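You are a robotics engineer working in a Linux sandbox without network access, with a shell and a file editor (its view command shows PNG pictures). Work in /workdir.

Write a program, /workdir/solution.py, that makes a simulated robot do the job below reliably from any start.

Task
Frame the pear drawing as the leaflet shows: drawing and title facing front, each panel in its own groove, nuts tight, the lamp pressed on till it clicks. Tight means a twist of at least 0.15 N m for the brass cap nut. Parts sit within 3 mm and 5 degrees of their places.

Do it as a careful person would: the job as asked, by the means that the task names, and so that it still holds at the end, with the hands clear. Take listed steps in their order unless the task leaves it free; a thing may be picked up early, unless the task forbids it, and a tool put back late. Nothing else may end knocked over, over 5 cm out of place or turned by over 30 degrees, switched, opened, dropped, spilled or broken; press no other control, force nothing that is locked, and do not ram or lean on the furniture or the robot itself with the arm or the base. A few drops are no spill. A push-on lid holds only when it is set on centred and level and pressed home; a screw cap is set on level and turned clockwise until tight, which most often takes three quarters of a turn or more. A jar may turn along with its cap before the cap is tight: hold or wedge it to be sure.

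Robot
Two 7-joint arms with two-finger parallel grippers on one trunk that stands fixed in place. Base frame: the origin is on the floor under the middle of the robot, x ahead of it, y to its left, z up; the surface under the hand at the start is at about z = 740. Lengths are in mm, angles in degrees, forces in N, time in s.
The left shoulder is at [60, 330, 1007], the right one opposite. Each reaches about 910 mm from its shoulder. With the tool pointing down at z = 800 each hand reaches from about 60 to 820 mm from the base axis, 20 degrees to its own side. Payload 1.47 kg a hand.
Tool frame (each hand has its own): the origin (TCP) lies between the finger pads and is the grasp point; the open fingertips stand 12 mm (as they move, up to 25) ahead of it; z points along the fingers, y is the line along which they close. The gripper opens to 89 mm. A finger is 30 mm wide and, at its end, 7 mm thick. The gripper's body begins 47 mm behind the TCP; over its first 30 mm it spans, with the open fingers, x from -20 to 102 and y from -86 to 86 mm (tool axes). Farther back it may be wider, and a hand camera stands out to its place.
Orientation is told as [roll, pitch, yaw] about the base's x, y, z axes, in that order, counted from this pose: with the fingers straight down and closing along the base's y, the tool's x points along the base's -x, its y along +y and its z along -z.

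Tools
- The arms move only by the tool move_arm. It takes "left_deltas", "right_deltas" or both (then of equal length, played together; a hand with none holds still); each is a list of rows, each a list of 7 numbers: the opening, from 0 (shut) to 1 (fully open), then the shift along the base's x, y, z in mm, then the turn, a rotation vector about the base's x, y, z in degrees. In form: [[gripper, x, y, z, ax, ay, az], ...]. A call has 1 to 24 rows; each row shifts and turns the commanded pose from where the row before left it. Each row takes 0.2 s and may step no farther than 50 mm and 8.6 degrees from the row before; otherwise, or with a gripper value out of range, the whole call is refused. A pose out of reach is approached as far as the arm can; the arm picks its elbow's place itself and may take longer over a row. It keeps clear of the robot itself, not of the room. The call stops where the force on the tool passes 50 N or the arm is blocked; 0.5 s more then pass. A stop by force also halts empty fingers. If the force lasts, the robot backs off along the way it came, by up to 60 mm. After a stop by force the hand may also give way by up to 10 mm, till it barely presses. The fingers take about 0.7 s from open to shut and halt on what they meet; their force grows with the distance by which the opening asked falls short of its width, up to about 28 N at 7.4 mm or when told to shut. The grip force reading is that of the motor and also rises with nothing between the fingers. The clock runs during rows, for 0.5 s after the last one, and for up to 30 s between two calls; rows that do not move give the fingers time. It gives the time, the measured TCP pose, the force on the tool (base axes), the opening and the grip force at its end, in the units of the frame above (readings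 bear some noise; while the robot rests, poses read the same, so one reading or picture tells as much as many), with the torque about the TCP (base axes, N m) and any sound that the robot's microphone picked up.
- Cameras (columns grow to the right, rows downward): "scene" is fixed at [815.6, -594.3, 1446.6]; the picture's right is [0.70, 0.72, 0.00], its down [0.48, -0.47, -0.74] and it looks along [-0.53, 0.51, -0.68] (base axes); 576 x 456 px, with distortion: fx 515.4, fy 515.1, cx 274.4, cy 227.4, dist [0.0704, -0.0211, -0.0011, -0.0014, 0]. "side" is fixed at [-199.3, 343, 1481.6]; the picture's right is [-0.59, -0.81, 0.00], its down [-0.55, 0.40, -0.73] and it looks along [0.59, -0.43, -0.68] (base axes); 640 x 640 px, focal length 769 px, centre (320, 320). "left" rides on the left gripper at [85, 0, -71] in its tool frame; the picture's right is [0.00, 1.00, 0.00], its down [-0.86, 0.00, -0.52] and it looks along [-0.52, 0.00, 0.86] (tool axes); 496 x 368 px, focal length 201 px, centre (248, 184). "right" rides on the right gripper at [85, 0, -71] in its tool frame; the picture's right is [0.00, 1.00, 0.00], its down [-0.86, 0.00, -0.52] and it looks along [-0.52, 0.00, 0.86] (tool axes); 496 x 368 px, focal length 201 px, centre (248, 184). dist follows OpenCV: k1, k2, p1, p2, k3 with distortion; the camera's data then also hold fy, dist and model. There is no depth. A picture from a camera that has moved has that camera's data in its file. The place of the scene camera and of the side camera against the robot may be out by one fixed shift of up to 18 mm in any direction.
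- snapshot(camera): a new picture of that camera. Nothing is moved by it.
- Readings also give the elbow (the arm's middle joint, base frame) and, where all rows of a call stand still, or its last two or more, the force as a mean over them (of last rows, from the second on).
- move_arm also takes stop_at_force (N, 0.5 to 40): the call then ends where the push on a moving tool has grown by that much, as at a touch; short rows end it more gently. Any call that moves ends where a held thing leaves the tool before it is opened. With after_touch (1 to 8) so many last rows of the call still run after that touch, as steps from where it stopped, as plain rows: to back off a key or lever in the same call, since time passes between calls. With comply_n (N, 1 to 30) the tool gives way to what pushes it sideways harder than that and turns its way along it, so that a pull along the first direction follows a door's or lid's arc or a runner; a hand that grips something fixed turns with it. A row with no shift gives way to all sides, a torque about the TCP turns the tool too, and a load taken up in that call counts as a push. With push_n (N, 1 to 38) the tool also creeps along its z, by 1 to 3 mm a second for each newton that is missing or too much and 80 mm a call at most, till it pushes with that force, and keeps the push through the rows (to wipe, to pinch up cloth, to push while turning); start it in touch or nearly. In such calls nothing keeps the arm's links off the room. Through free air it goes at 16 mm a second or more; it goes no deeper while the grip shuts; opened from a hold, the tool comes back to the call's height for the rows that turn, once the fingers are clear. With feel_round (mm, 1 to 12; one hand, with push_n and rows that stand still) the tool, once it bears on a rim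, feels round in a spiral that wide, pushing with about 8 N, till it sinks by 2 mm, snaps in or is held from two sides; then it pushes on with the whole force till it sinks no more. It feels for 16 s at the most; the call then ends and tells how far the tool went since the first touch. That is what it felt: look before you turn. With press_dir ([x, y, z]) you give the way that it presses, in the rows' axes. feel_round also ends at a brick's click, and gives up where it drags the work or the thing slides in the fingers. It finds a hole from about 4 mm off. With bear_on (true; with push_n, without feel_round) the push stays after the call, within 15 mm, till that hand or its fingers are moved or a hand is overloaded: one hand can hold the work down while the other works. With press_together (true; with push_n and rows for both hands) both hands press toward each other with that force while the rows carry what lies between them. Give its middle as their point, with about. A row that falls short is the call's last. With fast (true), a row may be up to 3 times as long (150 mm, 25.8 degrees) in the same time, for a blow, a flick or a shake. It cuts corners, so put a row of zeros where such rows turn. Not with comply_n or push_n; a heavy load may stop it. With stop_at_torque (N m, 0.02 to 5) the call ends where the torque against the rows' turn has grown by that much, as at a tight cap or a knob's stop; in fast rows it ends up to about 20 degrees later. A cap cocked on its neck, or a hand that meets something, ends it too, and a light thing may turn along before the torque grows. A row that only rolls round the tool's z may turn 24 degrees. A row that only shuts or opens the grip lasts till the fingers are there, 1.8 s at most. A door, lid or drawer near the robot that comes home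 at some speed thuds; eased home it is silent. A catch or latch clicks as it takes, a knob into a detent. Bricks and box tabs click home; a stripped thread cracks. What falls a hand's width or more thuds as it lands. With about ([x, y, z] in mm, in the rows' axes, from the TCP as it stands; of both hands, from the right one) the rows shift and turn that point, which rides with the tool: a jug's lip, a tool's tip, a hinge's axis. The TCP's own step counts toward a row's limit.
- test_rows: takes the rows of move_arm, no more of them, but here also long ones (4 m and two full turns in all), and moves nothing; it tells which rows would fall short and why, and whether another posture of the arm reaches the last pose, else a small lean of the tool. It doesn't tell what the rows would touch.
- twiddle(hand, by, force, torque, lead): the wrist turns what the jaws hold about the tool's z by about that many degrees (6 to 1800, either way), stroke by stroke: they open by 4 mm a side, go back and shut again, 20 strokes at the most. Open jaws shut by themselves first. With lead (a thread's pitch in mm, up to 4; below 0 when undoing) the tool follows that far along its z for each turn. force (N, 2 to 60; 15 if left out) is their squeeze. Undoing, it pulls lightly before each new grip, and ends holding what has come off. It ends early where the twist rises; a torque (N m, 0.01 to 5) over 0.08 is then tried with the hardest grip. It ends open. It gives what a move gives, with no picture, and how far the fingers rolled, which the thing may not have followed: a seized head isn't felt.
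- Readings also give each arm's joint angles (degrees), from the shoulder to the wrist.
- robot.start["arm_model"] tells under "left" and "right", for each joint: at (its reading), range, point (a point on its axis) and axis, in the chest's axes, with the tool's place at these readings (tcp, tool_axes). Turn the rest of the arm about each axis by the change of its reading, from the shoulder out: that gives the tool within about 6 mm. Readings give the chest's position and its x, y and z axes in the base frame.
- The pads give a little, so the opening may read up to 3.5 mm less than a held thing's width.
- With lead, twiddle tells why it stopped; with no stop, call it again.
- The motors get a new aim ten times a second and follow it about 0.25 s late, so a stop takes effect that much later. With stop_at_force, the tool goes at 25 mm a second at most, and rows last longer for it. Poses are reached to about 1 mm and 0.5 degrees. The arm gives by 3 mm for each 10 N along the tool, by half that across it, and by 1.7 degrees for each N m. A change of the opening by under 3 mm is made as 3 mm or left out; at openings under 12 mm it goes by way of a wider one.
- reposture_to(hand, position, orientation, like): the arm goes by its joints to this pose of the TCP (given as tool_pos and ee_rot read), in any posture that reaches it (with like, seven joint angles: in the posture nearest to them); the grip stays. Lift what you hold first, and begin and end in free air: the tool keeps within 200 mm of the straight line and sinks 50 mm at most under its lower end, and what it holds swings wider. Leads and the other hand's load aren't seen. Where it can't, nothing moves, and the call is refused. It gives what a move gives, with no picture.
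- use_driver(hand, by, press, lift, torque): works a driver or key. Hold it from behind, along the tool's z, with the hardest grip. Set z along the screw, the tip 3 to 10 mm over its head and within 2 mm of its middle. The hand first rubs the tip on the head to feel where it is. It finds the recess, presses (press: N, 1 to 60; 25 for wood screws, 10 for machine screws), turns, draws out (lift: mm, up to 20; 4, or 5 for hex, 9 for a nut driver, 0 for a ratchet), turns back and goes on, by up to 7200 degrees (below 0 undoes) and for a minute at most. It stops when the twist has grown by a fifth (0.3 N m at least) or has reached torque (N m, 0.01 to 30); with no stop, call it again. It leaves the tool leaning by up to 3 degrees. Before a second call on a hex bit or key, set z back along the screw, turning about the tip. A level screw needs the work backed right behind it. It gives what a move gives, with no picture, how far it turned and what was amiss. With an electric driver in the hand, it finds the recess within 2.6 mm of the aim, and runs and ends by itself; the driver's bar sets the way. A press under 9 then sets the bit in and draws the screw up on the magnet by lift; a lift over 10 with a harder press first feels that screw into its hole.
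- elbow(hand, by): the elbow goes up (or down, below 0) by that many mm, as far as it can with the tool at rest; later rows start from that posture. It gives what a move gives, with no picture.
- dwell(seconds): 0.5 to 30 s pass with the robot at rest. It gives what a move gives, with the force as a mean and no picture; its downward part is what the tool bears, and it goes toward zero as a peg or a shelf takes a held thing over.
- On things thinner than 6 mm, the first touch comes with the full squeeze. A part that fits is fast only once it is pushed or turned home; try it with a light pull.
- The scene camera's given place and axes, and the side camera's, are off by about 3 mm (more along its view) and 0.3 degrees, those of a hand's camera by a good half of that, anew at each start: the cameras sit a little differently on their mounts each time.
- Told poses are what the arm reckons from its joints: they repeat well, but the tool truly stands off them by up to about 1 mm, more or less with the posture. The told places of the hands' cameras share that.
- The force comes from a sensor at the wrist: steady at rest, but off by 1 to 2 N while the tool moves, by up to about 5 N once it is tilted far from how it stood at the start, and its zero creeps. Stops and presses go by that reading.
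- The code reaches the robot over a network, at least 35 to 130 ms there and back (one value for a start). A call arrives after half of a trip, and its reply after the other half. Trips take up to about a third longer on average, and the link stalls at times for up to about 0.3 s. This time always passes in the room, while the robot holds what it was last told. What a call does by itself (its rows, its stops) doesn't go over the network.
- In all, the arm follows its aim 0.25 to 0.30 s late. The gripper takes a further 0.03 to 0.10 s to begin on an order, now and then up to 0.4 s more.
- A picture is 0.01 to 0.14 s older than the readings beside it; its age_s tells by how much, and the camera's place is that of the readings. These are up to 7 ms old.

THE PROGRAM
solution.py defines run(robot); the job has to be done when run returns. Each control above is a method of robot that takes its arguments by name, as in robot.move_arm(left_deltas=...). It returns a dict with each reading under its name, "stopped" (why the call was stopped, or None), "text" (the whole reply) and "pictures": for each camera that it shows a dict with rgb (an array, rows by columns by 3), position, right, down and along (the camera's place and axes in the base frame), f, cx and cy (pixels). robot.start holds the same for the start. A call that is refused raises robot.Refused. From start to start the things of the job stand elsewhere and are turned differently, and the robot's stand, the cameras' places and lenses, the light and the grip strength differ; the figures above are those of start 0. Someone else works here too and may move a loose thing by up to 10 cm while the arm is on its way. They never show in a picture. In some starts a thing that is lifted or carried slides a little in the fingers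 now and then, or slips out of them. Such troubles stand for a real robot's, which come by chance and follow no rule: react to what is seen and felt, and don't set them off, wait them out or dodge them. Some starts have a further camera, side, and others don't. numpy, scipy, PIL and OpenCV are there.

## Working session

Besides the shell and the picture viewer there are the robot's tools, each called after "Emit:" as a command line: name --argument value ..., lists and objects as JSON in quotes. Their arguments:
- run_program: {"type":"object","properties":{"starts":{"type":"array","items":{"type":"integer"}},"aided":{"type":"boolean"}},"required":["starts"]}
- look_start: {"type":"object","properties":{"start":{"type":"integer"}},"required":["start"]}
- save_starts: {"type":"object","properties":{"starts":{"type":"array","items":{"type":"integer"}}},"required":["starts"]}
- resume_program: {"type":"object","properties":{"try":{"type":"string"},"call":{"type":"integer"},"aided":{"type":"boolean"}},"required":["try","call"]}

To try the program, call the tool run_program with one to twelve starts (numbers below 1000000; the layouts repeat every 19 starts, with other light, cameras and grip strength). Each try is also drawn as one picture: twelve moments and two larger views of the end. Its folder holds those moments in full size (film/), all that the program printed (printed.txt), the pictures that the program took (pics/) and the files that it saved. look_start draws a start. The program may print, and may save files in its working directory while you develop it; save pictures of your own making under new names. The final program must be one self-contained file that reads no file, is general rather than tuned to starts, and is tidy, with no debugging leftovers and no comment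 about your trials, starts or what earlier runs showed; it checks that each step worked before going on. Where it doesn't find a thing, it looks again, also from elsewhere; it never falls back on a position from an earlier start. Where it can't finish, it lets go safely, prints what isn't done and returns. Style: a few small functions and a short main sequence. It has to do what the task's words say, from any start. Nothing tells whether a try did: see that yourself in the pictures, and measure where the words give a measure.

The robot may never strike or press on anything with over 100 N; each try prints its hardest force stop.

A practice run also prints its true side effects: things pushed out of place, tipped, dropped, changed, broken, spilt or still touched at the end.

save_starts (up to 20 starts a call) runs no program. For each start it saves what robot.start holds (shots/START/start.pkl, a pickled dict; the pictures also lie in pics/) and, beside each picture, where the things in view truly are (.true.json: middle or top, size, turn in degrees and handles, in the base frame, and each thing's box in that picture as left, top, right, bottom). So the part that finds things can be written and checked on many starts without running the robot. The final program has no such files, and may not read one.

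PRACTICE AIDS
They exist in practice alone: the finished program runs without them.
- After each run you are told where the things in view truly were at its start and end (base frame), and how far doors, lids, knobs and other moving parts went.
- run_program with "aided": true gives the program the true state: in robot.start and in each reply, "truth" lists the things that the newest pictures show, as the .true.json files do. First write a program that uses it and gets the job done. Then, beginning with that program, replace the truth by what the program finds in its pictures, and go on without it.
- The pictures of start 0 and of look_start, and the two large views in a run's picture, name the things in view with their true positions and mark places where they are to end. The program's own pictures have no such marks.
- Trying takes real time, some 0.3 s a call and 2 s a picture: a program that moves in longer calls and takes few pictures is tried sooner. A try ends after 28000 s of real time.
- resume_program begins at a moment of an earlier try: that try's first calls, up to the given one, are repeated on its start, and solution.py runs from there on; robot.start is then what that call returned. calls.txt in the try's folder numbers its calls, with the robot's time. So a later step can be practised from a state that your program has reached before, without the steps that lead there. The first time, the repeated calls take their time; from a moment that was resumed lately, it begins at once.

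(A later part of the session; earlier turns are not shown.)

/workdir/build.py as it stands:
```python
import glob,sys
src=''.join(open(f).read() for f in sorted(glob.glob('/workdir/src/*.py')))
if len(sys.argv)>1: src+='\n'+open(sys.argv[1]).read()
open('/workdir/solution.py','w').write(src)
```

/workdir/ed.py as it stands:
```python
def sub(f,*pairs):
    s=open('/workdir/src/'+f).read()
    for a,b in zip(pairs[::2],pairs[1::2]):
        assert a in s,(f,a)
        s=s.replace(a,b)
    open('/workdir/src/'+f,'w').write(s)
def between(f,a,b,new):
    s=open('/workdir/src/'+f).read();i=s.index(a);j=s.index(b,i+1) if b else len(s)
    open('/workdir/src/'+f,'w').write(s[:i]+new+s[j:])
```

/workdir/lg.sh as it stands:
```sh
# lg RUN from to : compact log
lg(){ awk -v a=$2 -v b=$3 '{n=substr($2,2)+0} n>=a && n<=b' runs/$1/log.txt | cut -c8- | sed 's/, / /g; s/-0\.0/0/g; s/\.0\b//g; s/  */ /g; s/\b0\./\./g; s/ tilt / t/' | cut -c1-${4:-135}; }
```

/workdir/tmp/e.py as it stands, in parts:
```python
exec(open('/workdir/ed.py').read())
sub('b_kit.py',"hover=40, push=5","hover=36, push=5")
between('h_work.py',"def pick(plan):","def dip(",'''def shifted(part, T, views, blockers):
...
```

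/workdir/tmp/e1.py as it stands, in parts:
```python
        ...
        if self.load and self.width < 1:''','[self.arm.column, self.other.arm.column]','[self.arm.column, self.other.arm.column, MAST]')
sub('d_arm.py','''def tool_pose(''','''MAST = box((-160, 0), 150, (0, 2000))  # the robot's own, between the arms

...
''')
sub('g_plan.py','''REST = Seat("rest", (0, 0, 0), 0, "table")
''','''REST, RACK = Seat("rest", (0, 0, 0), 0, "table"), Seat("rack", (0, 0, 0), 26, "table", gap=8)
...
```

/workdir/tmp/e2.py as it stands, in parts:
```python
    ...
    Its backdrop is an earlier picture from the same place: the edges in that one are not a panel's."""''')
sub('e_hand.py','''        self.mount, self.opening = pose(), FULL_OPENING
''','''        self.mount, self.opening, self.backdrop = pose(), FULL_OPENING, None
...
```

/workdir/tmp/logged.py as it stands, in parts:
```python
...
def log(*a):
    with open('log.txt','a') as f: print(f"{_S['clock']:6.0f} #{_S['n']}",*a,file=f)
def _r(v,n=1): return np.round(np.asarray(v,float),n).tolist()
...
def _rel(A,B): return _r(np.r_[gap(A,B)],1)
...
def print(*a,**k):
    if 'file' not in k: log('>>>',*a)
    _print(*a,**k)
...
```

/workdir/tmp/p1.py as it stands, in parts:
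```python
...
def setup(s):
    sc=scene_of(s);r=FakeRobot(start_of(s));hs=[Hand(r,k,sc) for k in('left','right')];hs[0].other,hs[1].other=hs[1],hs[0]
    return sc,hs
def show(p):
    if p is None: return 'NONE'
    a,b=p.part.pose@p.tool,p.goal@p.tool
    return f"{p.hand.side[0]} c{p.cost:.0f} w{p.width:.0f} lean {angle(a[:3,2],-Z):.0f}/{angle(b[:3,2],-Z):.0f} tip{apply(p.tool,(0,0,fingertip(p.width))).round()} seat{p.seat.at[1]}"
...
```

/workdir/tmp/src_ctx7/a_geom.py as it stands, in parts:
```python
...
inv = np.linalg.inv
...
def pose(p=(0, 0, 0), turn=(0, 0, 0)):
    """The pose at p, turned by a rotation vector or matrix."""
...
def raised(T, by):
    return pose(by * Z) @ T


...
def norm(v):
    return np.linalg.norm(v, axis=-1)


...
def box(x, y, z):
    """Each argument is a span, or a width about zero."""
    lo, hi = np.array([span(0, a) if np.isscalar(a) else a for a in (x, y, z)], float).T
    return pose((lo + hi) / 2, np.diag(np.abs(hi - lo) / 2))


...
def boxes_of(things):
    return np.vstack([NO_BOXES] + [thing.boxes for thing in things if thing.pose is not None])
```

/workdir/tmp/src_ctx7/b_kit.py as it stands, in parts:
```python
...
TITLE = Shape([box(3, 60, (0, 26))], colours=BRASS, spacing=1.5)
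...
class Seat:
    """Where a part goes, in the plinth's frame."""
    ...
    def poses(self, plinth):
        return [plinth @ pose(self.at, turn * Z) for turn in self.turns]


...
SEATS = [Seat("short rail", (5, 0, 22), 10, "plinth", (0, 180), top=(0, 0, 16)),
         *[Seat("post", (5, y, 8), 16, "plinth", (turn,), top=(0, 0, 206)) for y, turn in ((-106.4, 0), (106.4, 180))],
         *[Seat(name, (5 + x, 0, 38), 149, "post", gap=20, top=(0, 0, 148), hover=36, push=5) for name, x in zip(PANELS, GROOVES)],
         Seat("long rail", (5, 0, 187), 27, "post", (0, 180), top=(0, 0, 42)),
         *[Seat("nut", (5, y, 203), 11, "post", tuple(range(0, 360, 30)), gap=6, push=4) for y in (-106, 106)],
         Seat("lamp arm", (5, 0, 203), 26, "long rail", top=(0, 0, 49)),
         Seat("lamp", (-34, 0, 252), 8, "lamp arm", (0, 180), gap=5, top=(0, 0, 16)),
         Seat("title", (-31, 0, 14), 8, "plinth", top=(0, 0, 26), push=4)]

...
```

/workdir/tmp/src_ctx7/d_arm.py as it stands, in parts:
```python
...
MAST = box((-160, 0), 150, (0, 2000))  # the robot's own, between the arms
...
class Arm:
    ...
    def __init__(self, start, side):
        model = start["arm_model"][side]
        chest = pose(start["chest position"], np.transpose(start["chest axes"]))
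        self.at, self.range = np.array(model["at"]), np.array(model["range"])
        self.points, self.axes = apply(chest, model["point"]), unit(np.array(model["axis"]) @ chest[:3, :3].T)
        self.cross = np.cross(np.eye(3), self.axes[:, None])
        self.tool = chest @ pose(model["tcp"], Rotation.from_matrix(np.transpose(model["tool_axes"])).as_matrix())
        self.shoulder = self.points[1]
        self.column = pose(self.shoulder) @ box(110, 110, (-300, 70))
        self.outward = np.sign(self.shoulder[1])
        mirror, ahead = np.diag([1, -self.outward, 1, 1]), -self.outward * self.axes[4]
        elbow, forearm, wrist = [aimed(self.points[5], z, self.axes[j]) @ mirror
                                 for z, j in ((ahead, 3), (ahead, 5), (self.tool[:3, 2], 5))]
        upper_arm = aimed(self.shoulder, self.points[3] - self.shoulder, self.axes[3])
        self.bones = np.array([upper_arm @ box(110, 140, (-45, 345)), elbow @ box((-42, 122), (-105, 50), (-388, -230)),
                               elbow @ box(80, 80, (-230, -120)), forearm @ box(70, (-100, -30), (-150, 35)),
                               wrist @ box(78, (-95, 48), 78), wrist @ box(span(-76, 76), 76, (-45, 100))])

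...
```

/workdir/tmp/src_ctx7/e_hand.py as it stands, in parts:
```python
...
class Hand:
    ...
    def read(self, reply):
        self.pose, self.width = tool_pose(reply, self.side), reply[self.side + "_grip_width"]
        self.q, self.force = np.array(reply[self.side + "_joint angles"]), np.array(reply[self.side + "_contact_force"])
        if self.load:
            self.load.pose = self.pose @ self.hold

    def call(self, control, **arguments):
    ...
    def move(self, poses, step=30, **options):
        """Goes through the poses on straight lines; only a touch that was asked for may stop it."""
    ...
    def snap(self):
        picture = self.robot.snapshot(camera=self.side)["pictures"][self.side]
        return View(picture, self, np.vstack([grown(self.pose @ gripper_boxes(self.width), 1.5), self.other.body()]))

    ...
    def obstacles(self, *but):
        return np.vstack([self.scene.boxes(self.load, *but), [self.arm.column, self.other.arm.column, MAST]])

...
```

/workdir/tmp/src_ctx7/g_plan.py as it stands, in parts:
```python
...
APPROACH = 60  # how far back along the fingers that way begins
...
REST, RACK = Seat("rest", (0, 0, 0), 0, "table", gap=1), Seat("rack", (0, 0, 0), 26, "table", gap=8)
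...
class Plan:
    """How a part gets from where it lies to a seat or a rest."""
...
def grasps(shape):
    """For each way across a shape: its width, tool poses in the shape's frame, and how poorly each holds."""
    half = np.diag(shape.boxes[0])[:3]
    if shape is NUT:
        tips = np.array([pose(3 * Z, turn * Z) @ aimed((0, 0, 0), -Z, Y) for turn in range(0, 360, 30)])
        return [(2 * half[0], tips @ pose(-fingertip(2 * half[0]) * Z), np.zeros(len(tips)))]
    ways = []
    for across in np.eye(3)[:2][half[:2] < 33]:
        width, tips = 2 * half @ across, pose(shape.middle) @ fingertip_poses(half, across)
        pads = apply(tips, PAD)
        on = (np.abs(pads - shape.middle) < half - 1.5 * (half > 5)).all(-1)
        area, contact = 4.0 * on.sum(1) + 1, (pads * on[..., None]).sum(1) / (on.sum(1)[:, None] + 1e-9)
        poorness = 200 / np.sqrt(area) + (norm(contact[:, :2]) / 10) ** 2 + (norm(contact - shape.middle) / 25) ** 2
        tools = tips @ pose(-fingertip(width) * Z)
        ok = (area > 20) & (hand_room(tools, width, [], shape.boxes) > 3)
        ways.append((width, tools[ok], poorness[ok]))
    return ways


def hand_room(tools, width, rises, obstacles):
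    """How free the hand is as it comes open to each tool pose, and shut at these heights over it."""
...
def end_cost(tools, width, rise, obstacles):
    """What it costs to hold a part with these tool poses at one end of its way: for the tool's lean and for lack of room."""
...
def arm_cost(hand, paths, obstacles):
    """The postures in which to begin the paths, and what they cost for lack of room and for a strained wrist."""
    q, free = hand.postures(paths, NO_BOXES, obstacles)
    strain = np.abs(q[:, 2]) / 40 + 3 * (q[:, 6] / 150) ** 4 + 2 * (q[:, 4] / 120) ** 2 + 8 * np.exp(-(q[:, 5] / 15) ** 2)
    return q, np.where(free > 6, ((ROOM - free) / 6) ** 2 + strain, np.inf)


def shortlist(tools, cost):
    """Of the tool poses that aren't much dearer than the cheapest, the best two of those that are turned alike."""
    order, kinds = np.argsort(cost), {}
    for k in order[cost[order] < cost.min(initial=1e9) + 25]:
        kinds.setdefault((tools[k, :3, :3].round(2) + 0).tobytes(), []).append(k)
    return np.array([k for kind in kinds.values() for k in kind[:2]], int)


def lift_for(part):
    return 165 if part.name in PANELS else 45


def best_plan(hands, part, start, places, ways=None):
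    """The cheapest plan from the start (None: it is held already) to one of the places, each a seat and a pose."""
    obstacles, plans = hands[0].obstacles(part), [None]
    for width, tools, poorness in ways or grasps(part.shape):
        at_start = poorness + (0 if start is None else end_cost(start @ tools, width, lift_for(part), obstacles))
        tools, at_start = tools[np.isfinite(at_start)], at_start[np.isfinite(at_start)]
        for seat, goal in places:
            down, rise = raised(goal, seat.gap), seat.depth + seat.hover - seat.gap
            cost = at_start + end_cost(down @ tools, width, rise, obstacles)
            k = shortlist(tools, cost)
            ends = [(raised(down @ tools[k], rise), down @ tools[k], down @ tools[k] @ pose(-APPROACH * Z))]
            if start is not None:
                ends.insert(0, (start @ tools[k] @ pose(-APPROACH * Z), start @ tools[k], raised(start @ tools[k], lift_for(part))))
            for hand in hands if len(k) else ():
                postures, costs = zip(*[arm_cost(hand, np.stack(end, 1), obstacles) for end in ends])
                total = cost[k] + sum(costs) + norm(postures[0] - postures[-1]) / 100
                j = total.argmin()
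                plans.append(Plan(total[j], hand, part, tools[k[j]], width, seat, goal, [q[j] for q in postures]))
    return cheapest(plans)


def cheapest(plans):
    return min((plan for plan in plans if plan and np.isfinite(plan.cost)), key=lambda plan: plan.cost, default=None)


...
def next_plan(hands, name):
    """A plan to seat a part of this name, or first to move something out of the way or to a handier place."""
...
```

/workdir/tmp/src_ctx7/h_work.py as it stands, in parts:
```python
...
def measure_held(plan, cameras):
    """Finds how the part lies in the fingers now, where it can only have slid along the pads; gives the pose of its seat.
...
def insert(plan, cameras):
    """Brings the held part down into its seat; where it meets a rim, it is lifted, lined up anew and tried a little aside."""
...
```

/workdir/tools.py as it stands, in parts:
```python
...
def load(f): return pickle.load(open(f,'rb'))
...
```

```bash
cd /workdir
python - <<'E'
exec(open('/workdir/ed.py').read())
sub('b_kit.py','Seat("title", (-31, 0, 14), 8, "plinth", top=(0, 0, 26), push=4)','Seat("title", (-31, 0, 15), 7, "plinth", push=4)')
sub('d_arm.py','''        self.column = pose(self.shoulder) @ box(110, 110, (-300, 70))
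''','''        self.column = pose(self.shoulder) @ box(110, 110, (-300, 70))
        self.keep_out = pose(self.shoulder) @ box(180, 180, (-300, 250))  # for the other arm
''')
sub('e_hand.py','[self.arm.column, self.other.arm.column, MAST]','[self.arm.column, self.other.arm.keep_out, MAST]')
between('g_plan.py','def best_plan(','def cheapest(','''def best_plan(hands, part, start, places, ways=None):
    """The cheapest plan from the start (None: it is held already) to one of the places, each a seat and a pose."""
    plans = []
    for hand, (width, tools, poorness) in itertools.product(hands, ways or grasps(part.shape)):
        obstacles = hand.obstacles(part)
        at_start = poorness + (0 if start is None else end_cost(start @ tools, width, lift_for(part), obstacles))
        tools, at_start = tools[np.isfinite(at_start)], at_start[np.isfinite(at_start)]
        for seat, goal in places:
            down, rise = raised(goal, seat.gap), seat.depth + seat.hover - seat.gap
            cost = at_start + end_cost(down @ tools, width, rise, obstacles)
            k = shortlist(tools, cost)
            if not len(k):
                continue
            ends = [(raised(down @ tools[k], rise), down @ tools[k], down @ tools[k] @ pose(-APPROACH * Z))]
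            if start is not None:
                ends.insert(0, (start @ tools[k] @ pose(-APPROACH * Z), start @ tools[k], raised(start @ tools[k], lift_for(part))))
            postures, costs = zip(*[arm_cost(hand, np.stack(end, 1), obstacles) for end in ends])
            total = cost[k] + sum(costs) + norm(postures[0] - postures[-1]) / 100
            j = total.argmin()
            plans.append(Plan(total[j], hand, part, tools[k[j]], width, seat, goal, [q[j] for q in postures]))
    return cheapest(plans)


''')
sub('g_plan.py','''        ok = (area > 20) & (hand_room(tools, width, [], shape.boxes) > 3)
''','''        poorness += 22 * (shape is TITLE and width > 30) * (tools[:, 2, 0] < 0)  # its slot shows only from above
        ok = (area > 20) & (hand_room(tools, width, [], shape.boxes) > 3)
''')
E
cat > tmp/k2.py <<'E'
exec(open('/workdir/tmp/p1.py').read().split("if __name__")[0])
for s in map(int,sys.argv[1:]):
    sc,hs=setup(s)
    for seat in SEATS[:-1]:
        p=[q for q in sc.parts if q.name==seat.name and not q.seat][0];p.pose,p.seat=seat.poses(sc.board)[0],seat
    out=[]
    for n in range(3):
        t=time.time()
        try: p=next_plan(hs,'title')
        except Trouble as e: out.append(str(e));break
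        out.append(show(p)+(' above' if (p.goal@p.tool)[2,0]>0 else ' below')+f' {time.time()-t:.0f}s q6 {[round(q[5]) for q in p.postures]}')
        if p.seat is not REST: break
        out[-1]+=str((p.goal[:2,3]-sc.board[:2,3]).round());p.part.pose=p.goal
    print(s,sc.board[:2,3].round(),' | '.join(out),flush=True)
E
cat both.sh; (python tmp/k2.py 0 1 2 3 5 7 8 > tmp/o1.txt &  python tmp/k2.py 9 12 13 14 17 18 > tmp/o2.txt; wait); cat tmp/o1.txt tmp/o2.txt
```

```text
export OMP_NUM_THREADS=1 OPENBLAS_NUM_THREADS=1
python $1 0 1 2 3 4 5 6 7 8 > tmp/o1 2>&1 & python $1 9 10 11 12 14 15 16 17 18 > tmp/o2 2>&1; wait; cat tmp/o1 tmp/o2
0 [399. -94.] l c63 w3 lean 0/0 tip[ 0.  0. 13.] seat0 below 31s q6 [47, 47][239. 349.] | l c48 w60 lean 50/50 tip[ 7.  0. 23.] seat0 above 1s q6 [-43, 46]
1 [501.   6.] r c64 w3 lean 0/0 tip[ 0.  0. 13.] seat0 above 31s q6 [71, 33][-144. -120.] | l c48 w60 lean 50/50 tip[ 7.  0. 23.] seat0 above 1s q6 [-47, 35]
2 [501. -46.] l c64 w3 lean 0/0 tip[ 0.  0. 13.] seat0 above 30s q6 [41, 34][-133.  129.] | r c49 w60 lean 50/50 tip[ 7.  0. 23.] seat0 above 1s q6 [-50, 33]
3 [449. 105.] l c64 w3 lean 0/0 tip[ 0.  6. 13.] seat0 below 30s q6 [45, 33][-125.  -42.] | r c47 w60 lean 50/50 tip[ 7.  0. 23.] seat0 above 1s q6 [-56, 44]
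5 [501. -96.] l c75 w60 lean 30/30 tip[ 6.  0. 20.] seat0 below 1s q6 [36, 31]
7 [449. -45.] r c64 w3 lean 0/0 tip[ 0.  0. 13.] seat0 below 30s q6 [58, 43][-119.  179.] | r c50 w60 lean 50/50 tip[ 7.  0. 23.] seat0 above 1s q6 [54, 37]
8 [449.   5.] r c64 w3 lean 0/0 tip[ 0.  0. 13.] seat0 below 29s q6 [66, 45][-140.  158.] | r c49 w60 lean 50/50 tip[ 7.  0. 23.] seat0 above 1s q6 [56, 39]
9 [400. -45.] r c69 w3 lean 0/0 tip[ 0.  0. 15.] seat0 below 32s q6 [56, 39][-115.  117.] | l c52 w60 lean 50/50 tip[ 7.  0. 23.] seat0 above 1s q6 [42, 44]
12 [400.   6.] r c68 w3 lean 0/0 tip[ 0.  0. 13.] seat0 below 35s q6 [63, 47][148. -13.] | l c53 w60 lean 50/50 tip[ 7.  0. 23.] seat0 above 1s q6 [62, 42]Traceback (most recent call last):
  File "/workdir/tmp/k2.py", line 3, in <module>
    sc,hs=setup(s)
          ~~~~~^^^
  File "<string>", line 5, in setup
  File "<string>", line 56, in scene_of
  File "<string>", line 10, in survey_views
IndexError: list index out of range
```

```bash
cd /workdir && cat > tmp/x2tail.py <<'E'

_np2=next_plan
def next_plan(hands,name):
    sc=hands[0].scene
    if name!='title':
        ghosts=boxes_of(p for p in sc.parts if p.name!='title')
        for seat in SEATS[:-1]:
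            p=[q for q in sc.parts if q.name==seat.name and not q.seat][0];p.pose,p.seat=seat.poses(sc.board)[0],seat
        _o=sc.others;sc.others=lambda *b:np.vstack([_o(*b),ghosts])
    return _np2(hands,'title')
_ins=insert
def _truth(hand):
    hand.snap();ts=[t for t in (_S.get('truth') or ()) if isinstance(t,dict) and 'centre' in t and ('title' in t['name'] or 'plinth' in t['name'])]
    return [(t['name'][:6],t['centre'],t.get('turn'),t.get('tilt')) for t in ts]
def insert(plan,cameras):
    hand,part,seat=plan.hand,plan.part,plan.seat
    if seat not in SEATS: return _ins(plan,cameras)
    hold=hand.hold.copy();g=plan.goal
    for ox,oy,yaw in ((0,0,0),(2.5,0,0),(-2.5,0,0),(0,2.5,0),(2,-2,0),(-1.5,1.5,1.5),(1.5,0,-2),(0,0,0)):
        aim=pose((ox,oy,0))@g@pose(turn=yaw*Z)
        hand.hold=hold;hand.move([raised(aim,seat.depth+6)@inv(hold)],step=5)
        measure_held(plan,cameras);hand.hold=hold
        r=hand.move([raised(aim,-1)@inv(hold)],step=3,stop_at_force=4)
        log('TRY',ox,oy,yaw,'foot',_rel(g,hand.pose@hold),'F',_r(hand.force),_truth(hand))
        if (hand.pose@hold)[2,3]-g[2,3]>3:
            r=hand.call('move_arm',**{hand.side+'_deltas':[[0]*7]*2},push_n=8,feel_round=4,press_dir=[0,0,-1])
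            log('FELT','foot',_rel(g,hand.pose@hold),'F',_r(hand.force),_truth(hand))
        hand.move([raised(hand.pose,14)],step=5)
    hand.move([raised(g,seat.depth+6)@inv(hold)],step=5)
    hand.move([raised(g,-1)@inv(hold)],step=3,stop_at_force=4)
    if (hand.pose@hold)[2,3]-g[2,3]>3: hand.call('move_arm',**{hand.side+'_deltas':[[0]*7]*2},push_n=8,feel_round=4,press_dir=[0,0,-1])
    part.pose=g;return g
def press(hands,plan,goal,height): log('would press',height)
E
cat tmp/logged.py tmp/x2tail.py > tmp/x2.py && python build.py tmp/x2.py && cat > tmp/k3.py <<'E'
exec(open('/workdir/tmp/p1.py').read().split("if __name__")[0])
for s in map(int,sys.argv[1:]):
    sc,hs=setup(s);ghosts=boxes_of(p for p in sc.parts if p.name!='title')
    for seat in SEATS[:-1]:
        p=[q for q in sc.parts if q.name==seat.name and not q.seat][0];p.pose,p.seat=seat.poses(sc.board)[0],seat
    _o=sc.others;sc.others=lambda *b,_o=_o,g=ghosts:np.vstack([_o(*b),g])
    out=[]
    for n in range(2):
        t=time.time()
        try: p=next_plan(hs,'title')
        except Trouble as e: out.append(str(e));break
        out.append(show(p)+(' above' if (p.goal@p.tool)[2,0]>0 else ' below'))
        if p.seat is not REST: break
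        out[-1]+=str((p.goal[:2,3]-sc.board[:2,3]).round());p.part.pose=p.goal
    print(s,sc.board[:2,3].round(),' | '.join(out),flush=True)
E
export OMP_NUM_THREADS=1 OPENBLAS_NUM_THREADS=1; (python tmp/k3.py 1 2 4 5 6 > tmp/o1.txt 2>&1 &  python tmp/k3.py 32 14 17 18 16 > tmp/o2.txt 2>&1; wait); cat tmp/o1.txt tmp/o2.txt; python -c "
import json;print([t for t in json.load(open('shots/1/pics/000_scene.true.json')) if 'title' in str(t)][:1])" 2>&1 | cut -c1-400
```

```text
1 [501.   6.] r c64 w3 lean 0/0 tip[ 0.  0. 13.] seat0 above[-133.   69.] | r c49 w60 lean 50/50 tip[ 7.  0. 23.] seat0 above
2 [501. -46.] r c64 w3 lean 0/0 tip[ 0.  0. 13.] seat0 below[-161.   66.] | l c50 w60 lean 50/50 tip[ 7.  0. 23.] seat0 above
4 [501. -45.] l c65 w3 lean 0/0 tip[ 0.  0. 13.] seat0 below[-124.  120.] | r c50 w60 lean 50/50 tip[ 7.  0. 23.] seat0 above
5 [501. -96.] l c75 w60 lean 30/30 tip[ 6.  0. 20.] seat0 below
6 [500.   4.] l c88 w3 lean 0/0 tip[ 0.  0. 15.] seat0 above[140. 164.] | l c72 w60 lean 35/35 tip[ 6.  0. 20.] seat0 below
32 [500. 105.] l c65 w3 lean 0/0 tip[ 0.  0. 13.] seat0 below[-148.  102.] | r c49 w60 lean 50/50 tip[ 7.  0. 23.] seat0 above
14 [450.  55.] r c70 w3 lean 15/15 tip[ 0.  6. 15.] seat0 above[ -39. -445.] | r c51 w60 lean 50/50 tip[ 7.  0. 23.] seat0 above
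17 [550. -95.] l c54 w60 lean 50/50 tip[ 7.  0. 23.] seat0 above
18 [651.   5.] r c50 w60 lean 50/50 tip[ 7.  0. 23.] seat0 above
16 [400. -44.] l c73 w3 lean 15/15 tip[ 0.  6. 15.] seat0 above[213. 234.] | l c51 w60 lean 50/50 tip[ 7.  0. 23.] seat0 above
[]
```

Emit:
run_program --starts '[5,1]' --aided true

```text
start 5: the program ran to its end; ended at 218 s after 115 calls; force stops 0; side effects: none; picture: runs/029_start5/film.png
truly, at the start (base frame, mm): short bottom rail middle [367.0, 34.0, 754.0], turned -103.0 degrees; grooved post middle [689.0, -286.0, 818.0], turned 172.0 degrees; grooved post middle [679.0, -381.0, 828.0], turned 63.0 degrees; clear pane middle [523.0, 190.0, 824.0], turned -90.0 degrees; window mount middle [437.0, 190.0, 824.0], turned -90.0 degrees; pear drawing middle [478.0, 190.0, 824.0], turned -90.0 degrees; backing board middle [568.0, 190.0, 824.0], turned -90.0 degrees; long top rail middle [370.0, -240.0, 767.0], turned -90.0 degrees; lamp arm middle [555.0, -450.0, 778.0], turned -90.0 degrees; title plate middle [360.0, 195.0, 763.0], turned -90.0 degrees; brass cap nut middle [470.0, -295.0, 756.0], turned -90.0 degrees; brass cap nut middle [470.0, -355.0, 756.0], turned -90.0 degrees; picture lamp middle [417.0, -448.0, 754.0], turned 8.0 degrees; frame plinth middle [500.0, -95.0, 762.0], turned -90.0 degrees; green parts board middle [465.0, -95.0, 758.0], turned -90.0 degrees; framing leaflet middle [789.0, -185.0, 873.0], turned -96.0 degrees
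truly, at the end (base frame, mm): short bottom rail middle [367.0, 34.0, 754.0], turned -103.0 degrees; grooved post middle [690.0, -286.0, 818.0], turned 172.0 degrees; grooved post middle [680.0, -377.0, 826.0], turned 52.0 degrees; clear pane middle [525.0, 190.0, 824.0], turned -90.0 degrees; window mount middle [437.0, 190.0, 824.0], turned -90.0 degrees; pear drawing middle [478.0, 190.0, 824.0], turned -90.0 degrees; backing board middle [570.0, 190.0, 824.0], turned -90.0 degrees; long top rail middle [370.0, -240.0, 767.0], turned -90.0 degrees; lamp arm middle [555.0, -450.0, 778.0], turned -90.0 degrees; title plate middle [469.0, -94.0, 774.0], turned -90.0 degrees; brass cap nut middle [470.0, -295.0, 756.0], turned -90.0 degrees; brass cap nut middle [470.0, -355.0, 756.0], turned -90.0 degrees; picture lamp middle [417.0, -448.0, 754.0], turned 8.0 degrees
The drawing is framed.

start 1: the program ran to its end; ended at 517 s after 222 calls; force stops 0; side effects: none; picture: runs/029_start1/film.png
truly, at the start (base frame, mm): short bottom rail middle [622.0, 78.0, 753.0], turned 88.0 degrees; grooved post middle [637.0, -34.0, 764.0], turned -34.0 degrees; grooved post middle [375.0, -366.0, 757.0], turned 121.0 degrees; clear pane middle [523.0, 290.0, 824.0], turned -90.0 degrees; window mount middle [437.0, 290.0, 824.0], turned -90.0 degrees; pear drawing middle [478.0, 290.0, 824.0], turned -90.0 degrees; backing board middle [568.0, 290.0, 824.0], turned -90.0 degrees; long top rail middle [370.0, -140.0, 767.0], turned -90.0 degrees; lamp arm middle [555.0, -350.0, 778.0], turned -90.0 degrees; title plate middle [360.0, 295.0, 763.0], turned -90.0 degrees; brass cap nut middle [454.0, -184.0, 756.0], turned -109.0 degrees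; brass cap nut middle [470.0, -255.0, 756.0], turned -90.0 degrees; picture lamp middle [420.0, -330.0, 754.0], turned -90.0 degrees; frame plinth middle [500.0, 5.0, 762.0], turned -90.0 degrees; green parts board middle [465.0, 5.0, 758.0], turned -90.0 degrees; framing leaflet middle [795.0, 51.0, 873.0], turned -97.0 degrees
truly, at the end (base frame, mm): short bottom rail middle [622.0, 79.0, 753.0], turned 88.0 degrees; grooved post middle [638.0, -35.0, 763.0], turned -33.0 degrees; grooved post middle [375.0, -366.0, 757.0], turned 122.0 degrees; clear pane middle [525.0, 290.0, 824.0], turned -90.0 degrees; window mount middle [437.0, 290.0, 824.0], turned -90.0 degrees; pear drawing middle [480.0, 290.0, 824.0], turned -90.0 degrees; backing board middle [570.0, 290.0, 824.0], turned -90.0 degrees; long top rail middle [370.0, -140.0, 767.0], turned -90.0 degrees; lamp arm middle [555.0, -350.0, 778.0], turned -90.0 degrees; title plate middle [467.0, 8.0, 781.0], turned 89.0 degrees; brass cap nut middle [454.0, -184.0, 756.0], turned -109.0 degrees; brass cap nut middle [470.0, -255.0, 756.0], turned -90.0 degrees; picture lamp middle [420.0, -330.0, 754.0], turned -90.0 degrees
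Trouble: it found no way there; nothing moved
The drawing is framed.
```

```bash
cd /workdir && . ./lg.sh && lg 029_start5 20 400 330; echo; lg 029_start1 20 400 330
```

```text
#26 survey 10 [500.9 -95] [('short rail' [367 35 754]) ('post' [686 -287 814]) ('post' [676 -382 823]) ('long rail' [370 -240 754]) ('nut' [471 -356 756]) ('nut' [471 -296 756]) ('lamp arm' [556 -450 792]) ('lamp' [418 -449 754]) ('title' [361 195 763])]
#26 PLAN title left c75 w60 lean 30/30 tip[6 0 20] to title [470 -95 761] (1s real 61)
#31 seen [1.5 -.5 .4 -.1 .1 .1] support .66
#35 seen [.4 -.1 .2 .1 0 0] support .73
#46 meas d [-1.1 -.1 .8 -.1 -6.1 0] goal [-.1 -.1 .1] off [-1.7 1.7 13.3 -.2 -5.9 .1] sup [.4 .53] err [.8 -.4 1.4] t1
#48 TRY 0 0 0 foot [0 -.9 8 -.2 .2 0] F [-.1 .2 -.2] [('title ' [467 -95 781] None 1) ('frame ' [500 -95 762] None 0)]
#49 ! left move_arm [468.2 -95.1 799.7] [-.1 .2 .6] [05 .02 01] stopped in row 2 (left hand): it sank and bears again or is held from two sides; the commanded pose is now the measured one {'the left tool went since the first touch': [2.6 .6 -7.1]}
#50 FELT foot [2.2 -.2 .6 -.2 .2 -.1] F [-.1 .2 .6] [('title ' [469 -94 774] None 1) ('frame ' [500 -95 762] None 0)]
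#54 meas d [-.9 .2 1.4 .1 -4.9 0] goal [-.1 -.1 .1] off [1.8 -.3 14.4 -.1 -4.7 -.2] sup [.61 .37] err [.6 -.4 1.5] t1
#56 TRY 2.5 0 0 foot [2.3 -.8 .7 .1 -.1 -.2] F [-.1 .9 2.8] [('title ' [469 -95 774] None 0) ('frame ' [500 -95 762] None 0)]
#60 meas d [-.1 .3 .7 .1 -2 0] goal [-.1 -.1 .1] off [-2.8 .3 13.5 .3 -2 .3] sup [.55 .38] err [2.6 .1 1.6] t1
#62 TRY -2.5 0 0 foot [-2.1 -1.2 7.4 -.1 -.2 .3] F [-.2 .3 .3] [('title ' [465 -95 781] None 0) ('frame ' [500 -95 762] None 0)]
#63 ! left move_arm [466.5 -95.8 799.7] [0 0 .9] [06 .02 01] stopped in row 2 (left hand): it sank and bears again or is held from two sides; the commanded pose is now the measured one {'the left tool went since the first touch': [3.1 .1 -7.2]}
#64 FELT foot [1.6 -.9 .7 0 -1.4 -.5] F [0 0 .9] [('title ' [468 -95 774] None 3) ('frame ' [500 -95 762] None 0)]
#68 meas d [.8 .1 .7 0 -5.8 0] goal [-.2 -.2 .2] off [1.1 1.8 14 -.2 -6 0] sup [.4 .34] err [1.6 -.3 1.2] t2
#70 TRY 0 2.5 0 foot [.7 2.8 7.5 -.1 -.2 0] F [-.1 0 .6] [('title ' [468 -92 781] None 2) ('frame ' [500 -95 762] None 0)]
#71 ! left move_arm [467.2 -95.2 799.2] [-.2 .7 1] [07 .04 04] stopped in row 2 (left hand): it sank and bears again or is held from two sides; the commanded pose is now the measured one {'the left tool went since the first touch': [.6 -2.7 -7.2]}
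#72 FELT foot [1.6 -.3 .1 -.2 -.4 0] F [-.2 .7 1] [('title ' [469 -94 774] None 1) ('frame ' [500 -95 762] None 0)]
#76 meas d [.8 .2 1.1 .1 -4.5 0] goal [-.2 -.2 .2] off [2.6 -1.4 13.5 .1 -4.5 0] sup [.52 .31] err [3.3 -.6 .7] t1
#78 TRY 2 -2 0 foot [1.9 -2.6 7 -.3 -.1 0] F [-.1 .5 .4] [('title ' [469 -97 781] None 1) ('frame ' [500 -95 762] None 0)]
#79 ! left move_arm [469.9 -95 798.5] [0 .2 1.1] [-.1 01 02] stopped in row 2 (left hand): it sank and bears again or is held from two sides; the commanded pose is now the measured one {'the left tool went since the first touch': [1.6 3.5 -7.6]}
#80 FELT foot [3.9 0 -.6 0 .3 -.1] F [0 .2 1.1] [('title ' [470 -94 774] None 5) ('frame ' [500 -95 762] None 0)]
#84 meas d [-6.6 -.4 4.6 -.1 2.7 0] goal [-.2 -.1 .2] off [-7.3 1 17.8 -.2 2.6 1.5] sup [.5 .47] err [-2 -1.1 3.9] t5
#86 TRY -1.5 1.5 1.5 foot [-1.5 .4 6.1 -.2 -.2 1.5] F [0 .5 .1] [('title ' [465 -94 781] None 5) ('frame ' [500 -95 762] None 0)]
#87 ! left move_arm [469 -95.6 798.2] [.4 .8 1.2] [05 04 .01] stopped in row 2 (left hand): it sank and bears again or is held from two sides; the commanded pose is now the measured one {'the left tool went since the first touch': [4.3 -.8 -7.2]}
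#88 FELT foot [3.6 -.9 -.8 -.3 -.7 -.7] F [.4 .8 1.2] [('title ' [470 -95 774] None 4) ('frame ' [500 -95 762] None 0)]
#92 meas d [-5.6 0 4.6 .2 2.3 0] goal [-.2 -.1 .2] off [-3.5 -.6 17.6 0 2.1 -2] sup [.55 .46] err [-1.3 -.6 3.8] t4
#94 TRY 1.5 0 -2 foot [2.2 -.4 5.7 -.3 -.3 -1.9] F [-.1 .1 .5] [('title ' [468 -94 781] None 4) ('frame ' [500 -95 762] None 0)]
#95 ! left move_arm [468.7 -94.7 797.7] [.1 .5 .8] [06 .01 01] stopped in row 2 (left hand): it sank and bears again or is held from two sides; the commanded pose is now the measured one {'the left tool went since the first touch': [.1 1.1 -6.9]}
#96 FELT foot [3.7 .2 -1.3 -.2 -1.2 -.2] F [.1 .5 .8] [('title ' [469 -94 774] None 4) ('frame ' [500 -95 762] None 0)]
#100 meas d [-2.5 -.1 3.1 0 3.1 0] goal [-.1 0 0] off [-2.2 -.7 16.3 -.2 3.2 -.2] sup [.6 .36] err [2.3 -.6 2.3] t5
#102 TRY 0 0 0 foot [-.1 -1.2 5.8 -.2 .1 -.3] F [.2 .3 .2] [('title ' [466 -95 781] None 5) ('frame ' [500 -95 762] None 0)]
#103 ! left move_arm [469.3 -94.8 797.9] [.1 -.1 .5] [08 03 0] stopped in row 2 (left hand): it sank and bears again or is held from two sides; the commanded pose is now the measured one {'the left tool went since the first touch': [3 1.3 -6.9]}
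#104 FELT foot [3.5 .1 -1.2 -.2 0 .1] F [.1 -.1 .5] [('title ' [470 -94 774] None 5) ('frame ' [500 -95 762] None 0)]
#108 ! left move_arm [469.1 -94.7 797.9] [-.1 .3 .6] [04 .02 01] stopped in row 2 (left hand): it sank and bears again or is held from two sides; the commanded pose is now the measured one {'the left tool went since the first touch': [2.3 1 -6.9]}
#112 meas d [-.1 .1 -1.3 -.3 0 -.3] goal [-.3 -.1 .5] off [.2 .3 -1.8 -.3 0 -.3] sup [.55 .6] err [.8 -.8 -1.3] t1
#115 >>> The drawing is framed.

#22 survey 10 [501.3 6.1] [('short rail' [624 80 753]) ('post' [635 -39 763]) ('post' [375 -372 757]) ('long rail' [371 -139 754]) ('nut' [471 -255 756]) ('nut' [455 -184 756]) ('lamp arm' [557 -349 792]) ('lamp' [421 -330 754]) ('title' [361 296 763])]
#22 PLAN title right c64 w3 lean 0/0 tip[0 0 13] to rest [366 106 746] (31s real 78)
#26 seen [.7 0 0 0 .1 .4] support .45
#30 seen [-1.9 .6 -.1 -.1 0 .4] support .47
#41 meas d [-.1 .3 -1.4 .1 0 -.1] goal [0 0 0] off [-.1 .6 25 .1 0 -.3] sup [.78 .64] err [.1 -.7 -1.1] t0
#44 meas d [.4 -.4 .1 .1 .1 0] goal [0 0 0] off [0 -.7 6.2 .2 .1 -.3] sup [.7 .44] err [.2 -1.1 -1.8] t0
#45 dip aim [0 0 0] foot [.3 -.1 -1.2] F [-.7 -.8 2.3]
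#47 meas d [0 -.1 -.3 -.2 -.1 0] goal [0 0 0] off [.3 -.2 -1.5 -.1 -.1 -.3] sup [.73 .62] err [.5 -.5 -1.5] t0
#51 meas d [0 .3 .4 0 .2 -.2] goal [0 0 0] off [.4 .1 -1.1 0 .1 -.5] sup [.73 .79] err [.6 -.3 -1.1] t0
#51 PLAN title right c48 w60 lean 50/50 tip[7 0 23] to title [470 6 761] (1s real 146)
#54 seen [-.9 .5 0 .1 -.2 .2] support .83
#58 seen [-.6 -.6 0 .3 -.3 0] support .64
#62 >>> Trouble: it found no way there; nothing moved
#70 meas d [0 -.2 .3 .2 -.7 0] goal [0 0 0] off [-.2 .6 25.2 .1 -1 .1] sup [.66 .6] err [-1.7 1.7 -.9] t1
#73 meas d [-.5 -.1 -1 -.2 .5 .1] goal [0 0 0] off [-.1 -.4 5.7 -.2 .7 .2] sup [.59 .52] err [-1.2 1.7 -1.3] t1
#76 meas d [.1 .1 .1 0 0 0] goal [0 0 0] off [.1 -.3 5.8 0 .3 -.4] sup [.6 .56] err [-1.1 1.8 -1.3] t0
#77 dip aim [0 0 0] foot [0 .2 -1.2] F [-.4 -.7 2]
#79 meas d [-.2 -.2 -.5 -.3 1.3 0] goal [0 0 0] off [-.1 .1 -1.7 -.1 1.5 -.3] sup [.53 .35] err [-1.1 1.1 -1.7] t0
#83 meas d [.9 .1 1.5 -.2 -1.7 -.1] goal [0 0 0] off [.7 .2 -.2 -.4 -.2 -.4] sup [.62 .47] err [-.6 1.3 -.3] t0
#104 survey 8 [501 6.7] [('title' [649 -220 753])]
#104 PLAN title right c63 w3 lean 0/0 tip[0 0 10] to rest [354 151 746] (33s real 287)
#107 seen [-1 -.3 0 -.1 .5 .3] support .81
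#111 seen [.3 -.7 -.1 .1 -.2 -.1] support .76
#121 meas d [.2 -.1 -2 0 0 0] goal [0 0 0] off [.6 -.1 23.2 -.2 0 .1] sup [.8 .58] err [.1 -1.2 -2.8] t0
#124 meas d [.4 -.5 .4 -.4 -.7 0] goal [0 0 0] off [.3 -.2 5.8 -.7 -.7 .1] sup [.79 .71] err [-.4 -.2 -2.2] t1
#127 meas d [0 .1 .2 0 0 0] goal [0 0 0] off [-.2 .4 6.9 .2 -.2 .1] sup [.81 .74] err [.3 -.8 -2.1] t1
#128 dip aim [0 0 0] foot [.3 .2 -1.6] F [-.5 -1.1 2.6]
#130 meas d [0 -.2 0 .4 .7 0] goal [0 0 0] off [.3 0 -1.6 .4 .4 0] sup [.79 .57] err [-.1 -.2 -2.6] t1
#134 meas d [-.1 .3 -.2 -.6 -.4 0] goal [0 0 0] off [.2 .3 -1.8 -.2 -.1 .1] sup [.79 .85] err [-.3 .2 -1.8] t0
#134 PLAN title right c48 w60 lean 50/50 tip[7 0 23] to title [470 7 761] (1s real 360)
#137 seen [-1.4 1.7 .2 .2 .1 0] support .84
#141 seen [-.6 -.9 0 .5 -.3 -.1] support .86
#150 meas d [-.7 0 .2 0 .5 0] goal [-.2 .2 .2] off [-.7 -.2 13.4 -.1 .5 .1] sup [.29 .24] err [1.2 -.3 -.5] t0
#152 TRY 0 0 0 foot [.6 -1.2 4.4 0 -.1 -.1] F [-.2 -.6 -.5] [('title ' [469 6 780] None 0) ('frame ' [500 5 762] None 0)]
#153 ! right move_arm [467.6 -10.2 793.9] [.2 -2.2 8.5] [0 08 -.12] None {'the right tool went since the first touch': [6.4 -15.6 -1.8]}
#154 FELT foot [6.8 -17.1 -2.8 .1 -.8 -1.5] F [.2 -2.2 8.5] [('title ' [473 -10 774] None 0) ('frame ' [504 -12 762] None 0)]
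#158 meas d [-3.5 0 3.1 0 1.4 0] goal [.1 0 0] off [-1.4 -.2 16.8 -.1 1.8 .1] sup [.34 .67] err [0 -.4 -.2] t1
#160 TRY 2.5 0 0 foot [2.7 -.7 4.2 -.1 .3 0] F [-.3 -.2 .6] [('title ' [469 6 781] None 1) ('frame ' [504 -12 762] None 0)]
#161 ! right move_arm [464.5 6.5 801.1] [-1.4 -1.6 8.2] [01 04 05] None {'the right tool went since the first touch': [.2 .6 0]}
#162 FELT foot [3.1 -.2 4.2 0 .1 0] F [-1.4 -1.6 8.2] [('title ' [470 7 781] None 1) ('frame ' [504 -12 762] None 0)]
#166 meas d [-3.3 0 3 0 .6 -.1] goal [0 .1 0] off [-5.8 -.1 16.5 0 .7 -.1] sup [.18 .67] err [.3 -.3 .4] t1
#168 TRY -2.5 0 0 foot [-2.5 0 4.2 0 .1 0] F [-.6 .1 .7] [('title ' [464 7 781] None 1) ('frame ' [504 -12 762] None 0)]
#169 ! right move_arm [459.2 6.7 801.1] [-.8 -2.4 8.6] [-.1 04 -.1] None {'the right tool went since the first touch': [.1 -.1 0]}
#170 FELT foot [-2.1 0 4.2 0 -.1 -.2] F [-.8 -2.4 8.6] [('title ' [465 7 781] None 1) ('frame ' [504 -12 762] None 0)]
#174 meas d [-3.5 0 2.9 0 .7 -.1] goal [0 0 0] off [-3.8 3.1 15.5 0 .6 -.2] sup [.28 .62] err [.3 -.2 -.5] t1
#176 TRY 0 2.5 0 foot [0 2.6 4.1 0 -.1 -.1] F [0 .1 .2] [('title ' [467 9 781] None 1) ('frame ' [504 -12 762] None 0)]
#177 ! right move_arm [461.6 8.9 801] [-1.7 -1.9 9.2] [-.35 02 06] None {'the right tool went since the first touch': [.2 -.4 0]}
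#178 FELT foot [.5 2.2 4.2 .1 -.3 -.6] F [-1.7 -1.9 9.2] [('title ' [467 9 781] None 1) ('frame ' [504 -12 762] None 0)]
#182 meas d [-3.8 -.1 -2.6 0 2 -.1] goal [.1 0 0] off [-1.3 -3.5 10.5 -.2 2.1 -.1] sup [.35 .86] err [.2 -.8 -5.6] t1
#184 TRY 2 -2 0 foot [2.6 -1.3 4 0 0 -.1] F [-.5 0 .8] [('title ' [469 6 781] None 1) ('frame ' [504 -12 762] None 0)]
#185 ! right move_arm [464.3 6.5 801] [-1.9 -1.9 8.2] [.01 04 03] None {'the right tool went since the first touch': [.4 1.1 0]}
#186 FELT foot [3 -.3 4.1 0 -.1 -.4] F [-1.9 -1.9 8.2] [('title ' [470 7 781] None 1) ('frame ' [504 -12 762] None 0)]
#190 meas d [-3.3 -.2 -3.6 0 1.1 -.1] goal [-.1 0 0] off [-5.5 1.6 9.4 0 1 1.5] sup [.34 .61] err [.6 .4 -6.6] t1
#192 TRY -1.5 1.5 1.5 foot [-1.3 2 4 -.1 -.1 1.6] F [-.3 -.1 .7] [('title ' [465 9 781] None 1) ('frame ' [504 -12 762] None 0)]
#193 ! right move_arm [460 9.5 801.1] [-.6 -1.6 8.2] [-.14 07 06] None {'the right tool went since the first touch': [-.3 .9 0]}
#194 FELT foot [-1.1 3 4.3 -.1 -.3 1.5] F [-.6 -1.6 8.2] [('title ' [465 10 781] None 1) ('frame ' [504 -12 762] None 0)]
#198 meas d [-3.8 .1 2.3 0 1.6 0] goal [-.1 0 0] off [-2.3 -.1 15.5 0 1.4 -1.9] sup [.31 .76] err [-.1 -.3 -.5] t1
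#200 TRY 1.5 0 -2 foot [1.8 .1 4.3 -.1 -.3 -1.9] F [-.1 .2 .3] [('title ' [468 7 781] None 1) ('frame ' [504 -12 762] None 0)]
#201 ! right move_arm [460.2 4.1 801] [.2 .5 8] [-.23 07 01] None {'the right tool went since the first touch': [-3 -2.9 0]}
#202 FELT foot [-.9 -2.5 4.2 0 -.4 .6] F [.2 .5 8] [('title ' [465 5 781] None 1) ('frame ' [504 -12 762] None 0)]
#206 meas d [-3.9 0 3.1 0 .7 0] goal [-.1 0 0] off [-3.3 -.2 15.8 .3 .9 0] sup [.26 .8] err [-.2 -.5 -.2] t1
#208 TRY 0 0 0 foot [1 .7 4.4 .3 0 .1] F [-.7 .3 .2] [('title ' [467 7 781] None 1) ('frame ' [504 -12 762] None 0)]
#209 ! right move_arm [462.3 6.7 801.1] [-1.1 -1.9 8] [05 06 07] None {'the right tool went since the first touch': [.6 -.1 0]}
#210 FELT foot [1.2 -.1 4.3 0 -.3 -.3] F [-1.1 -1.9 8] [('title ' [467 7 781] None 1) ('frame ' [504 -12 762] None 0)]
#214 ! right move_arm [461.9 7.6 800.9] [-1.4 -2.5 8.4] [0 03 04] None {'the right tool went since the first touch': [.1 .4 0]}
#218 meas d [-.9 .5 -1.2 -.1 -.7 -.4] goal [.1 0 0] off [-1 .5 -1.2 -.1 -.7 -.5] sup [.45 .46] err [1.9 -.7 -8.2] t0
#222 >>> The drawing is framed.
```

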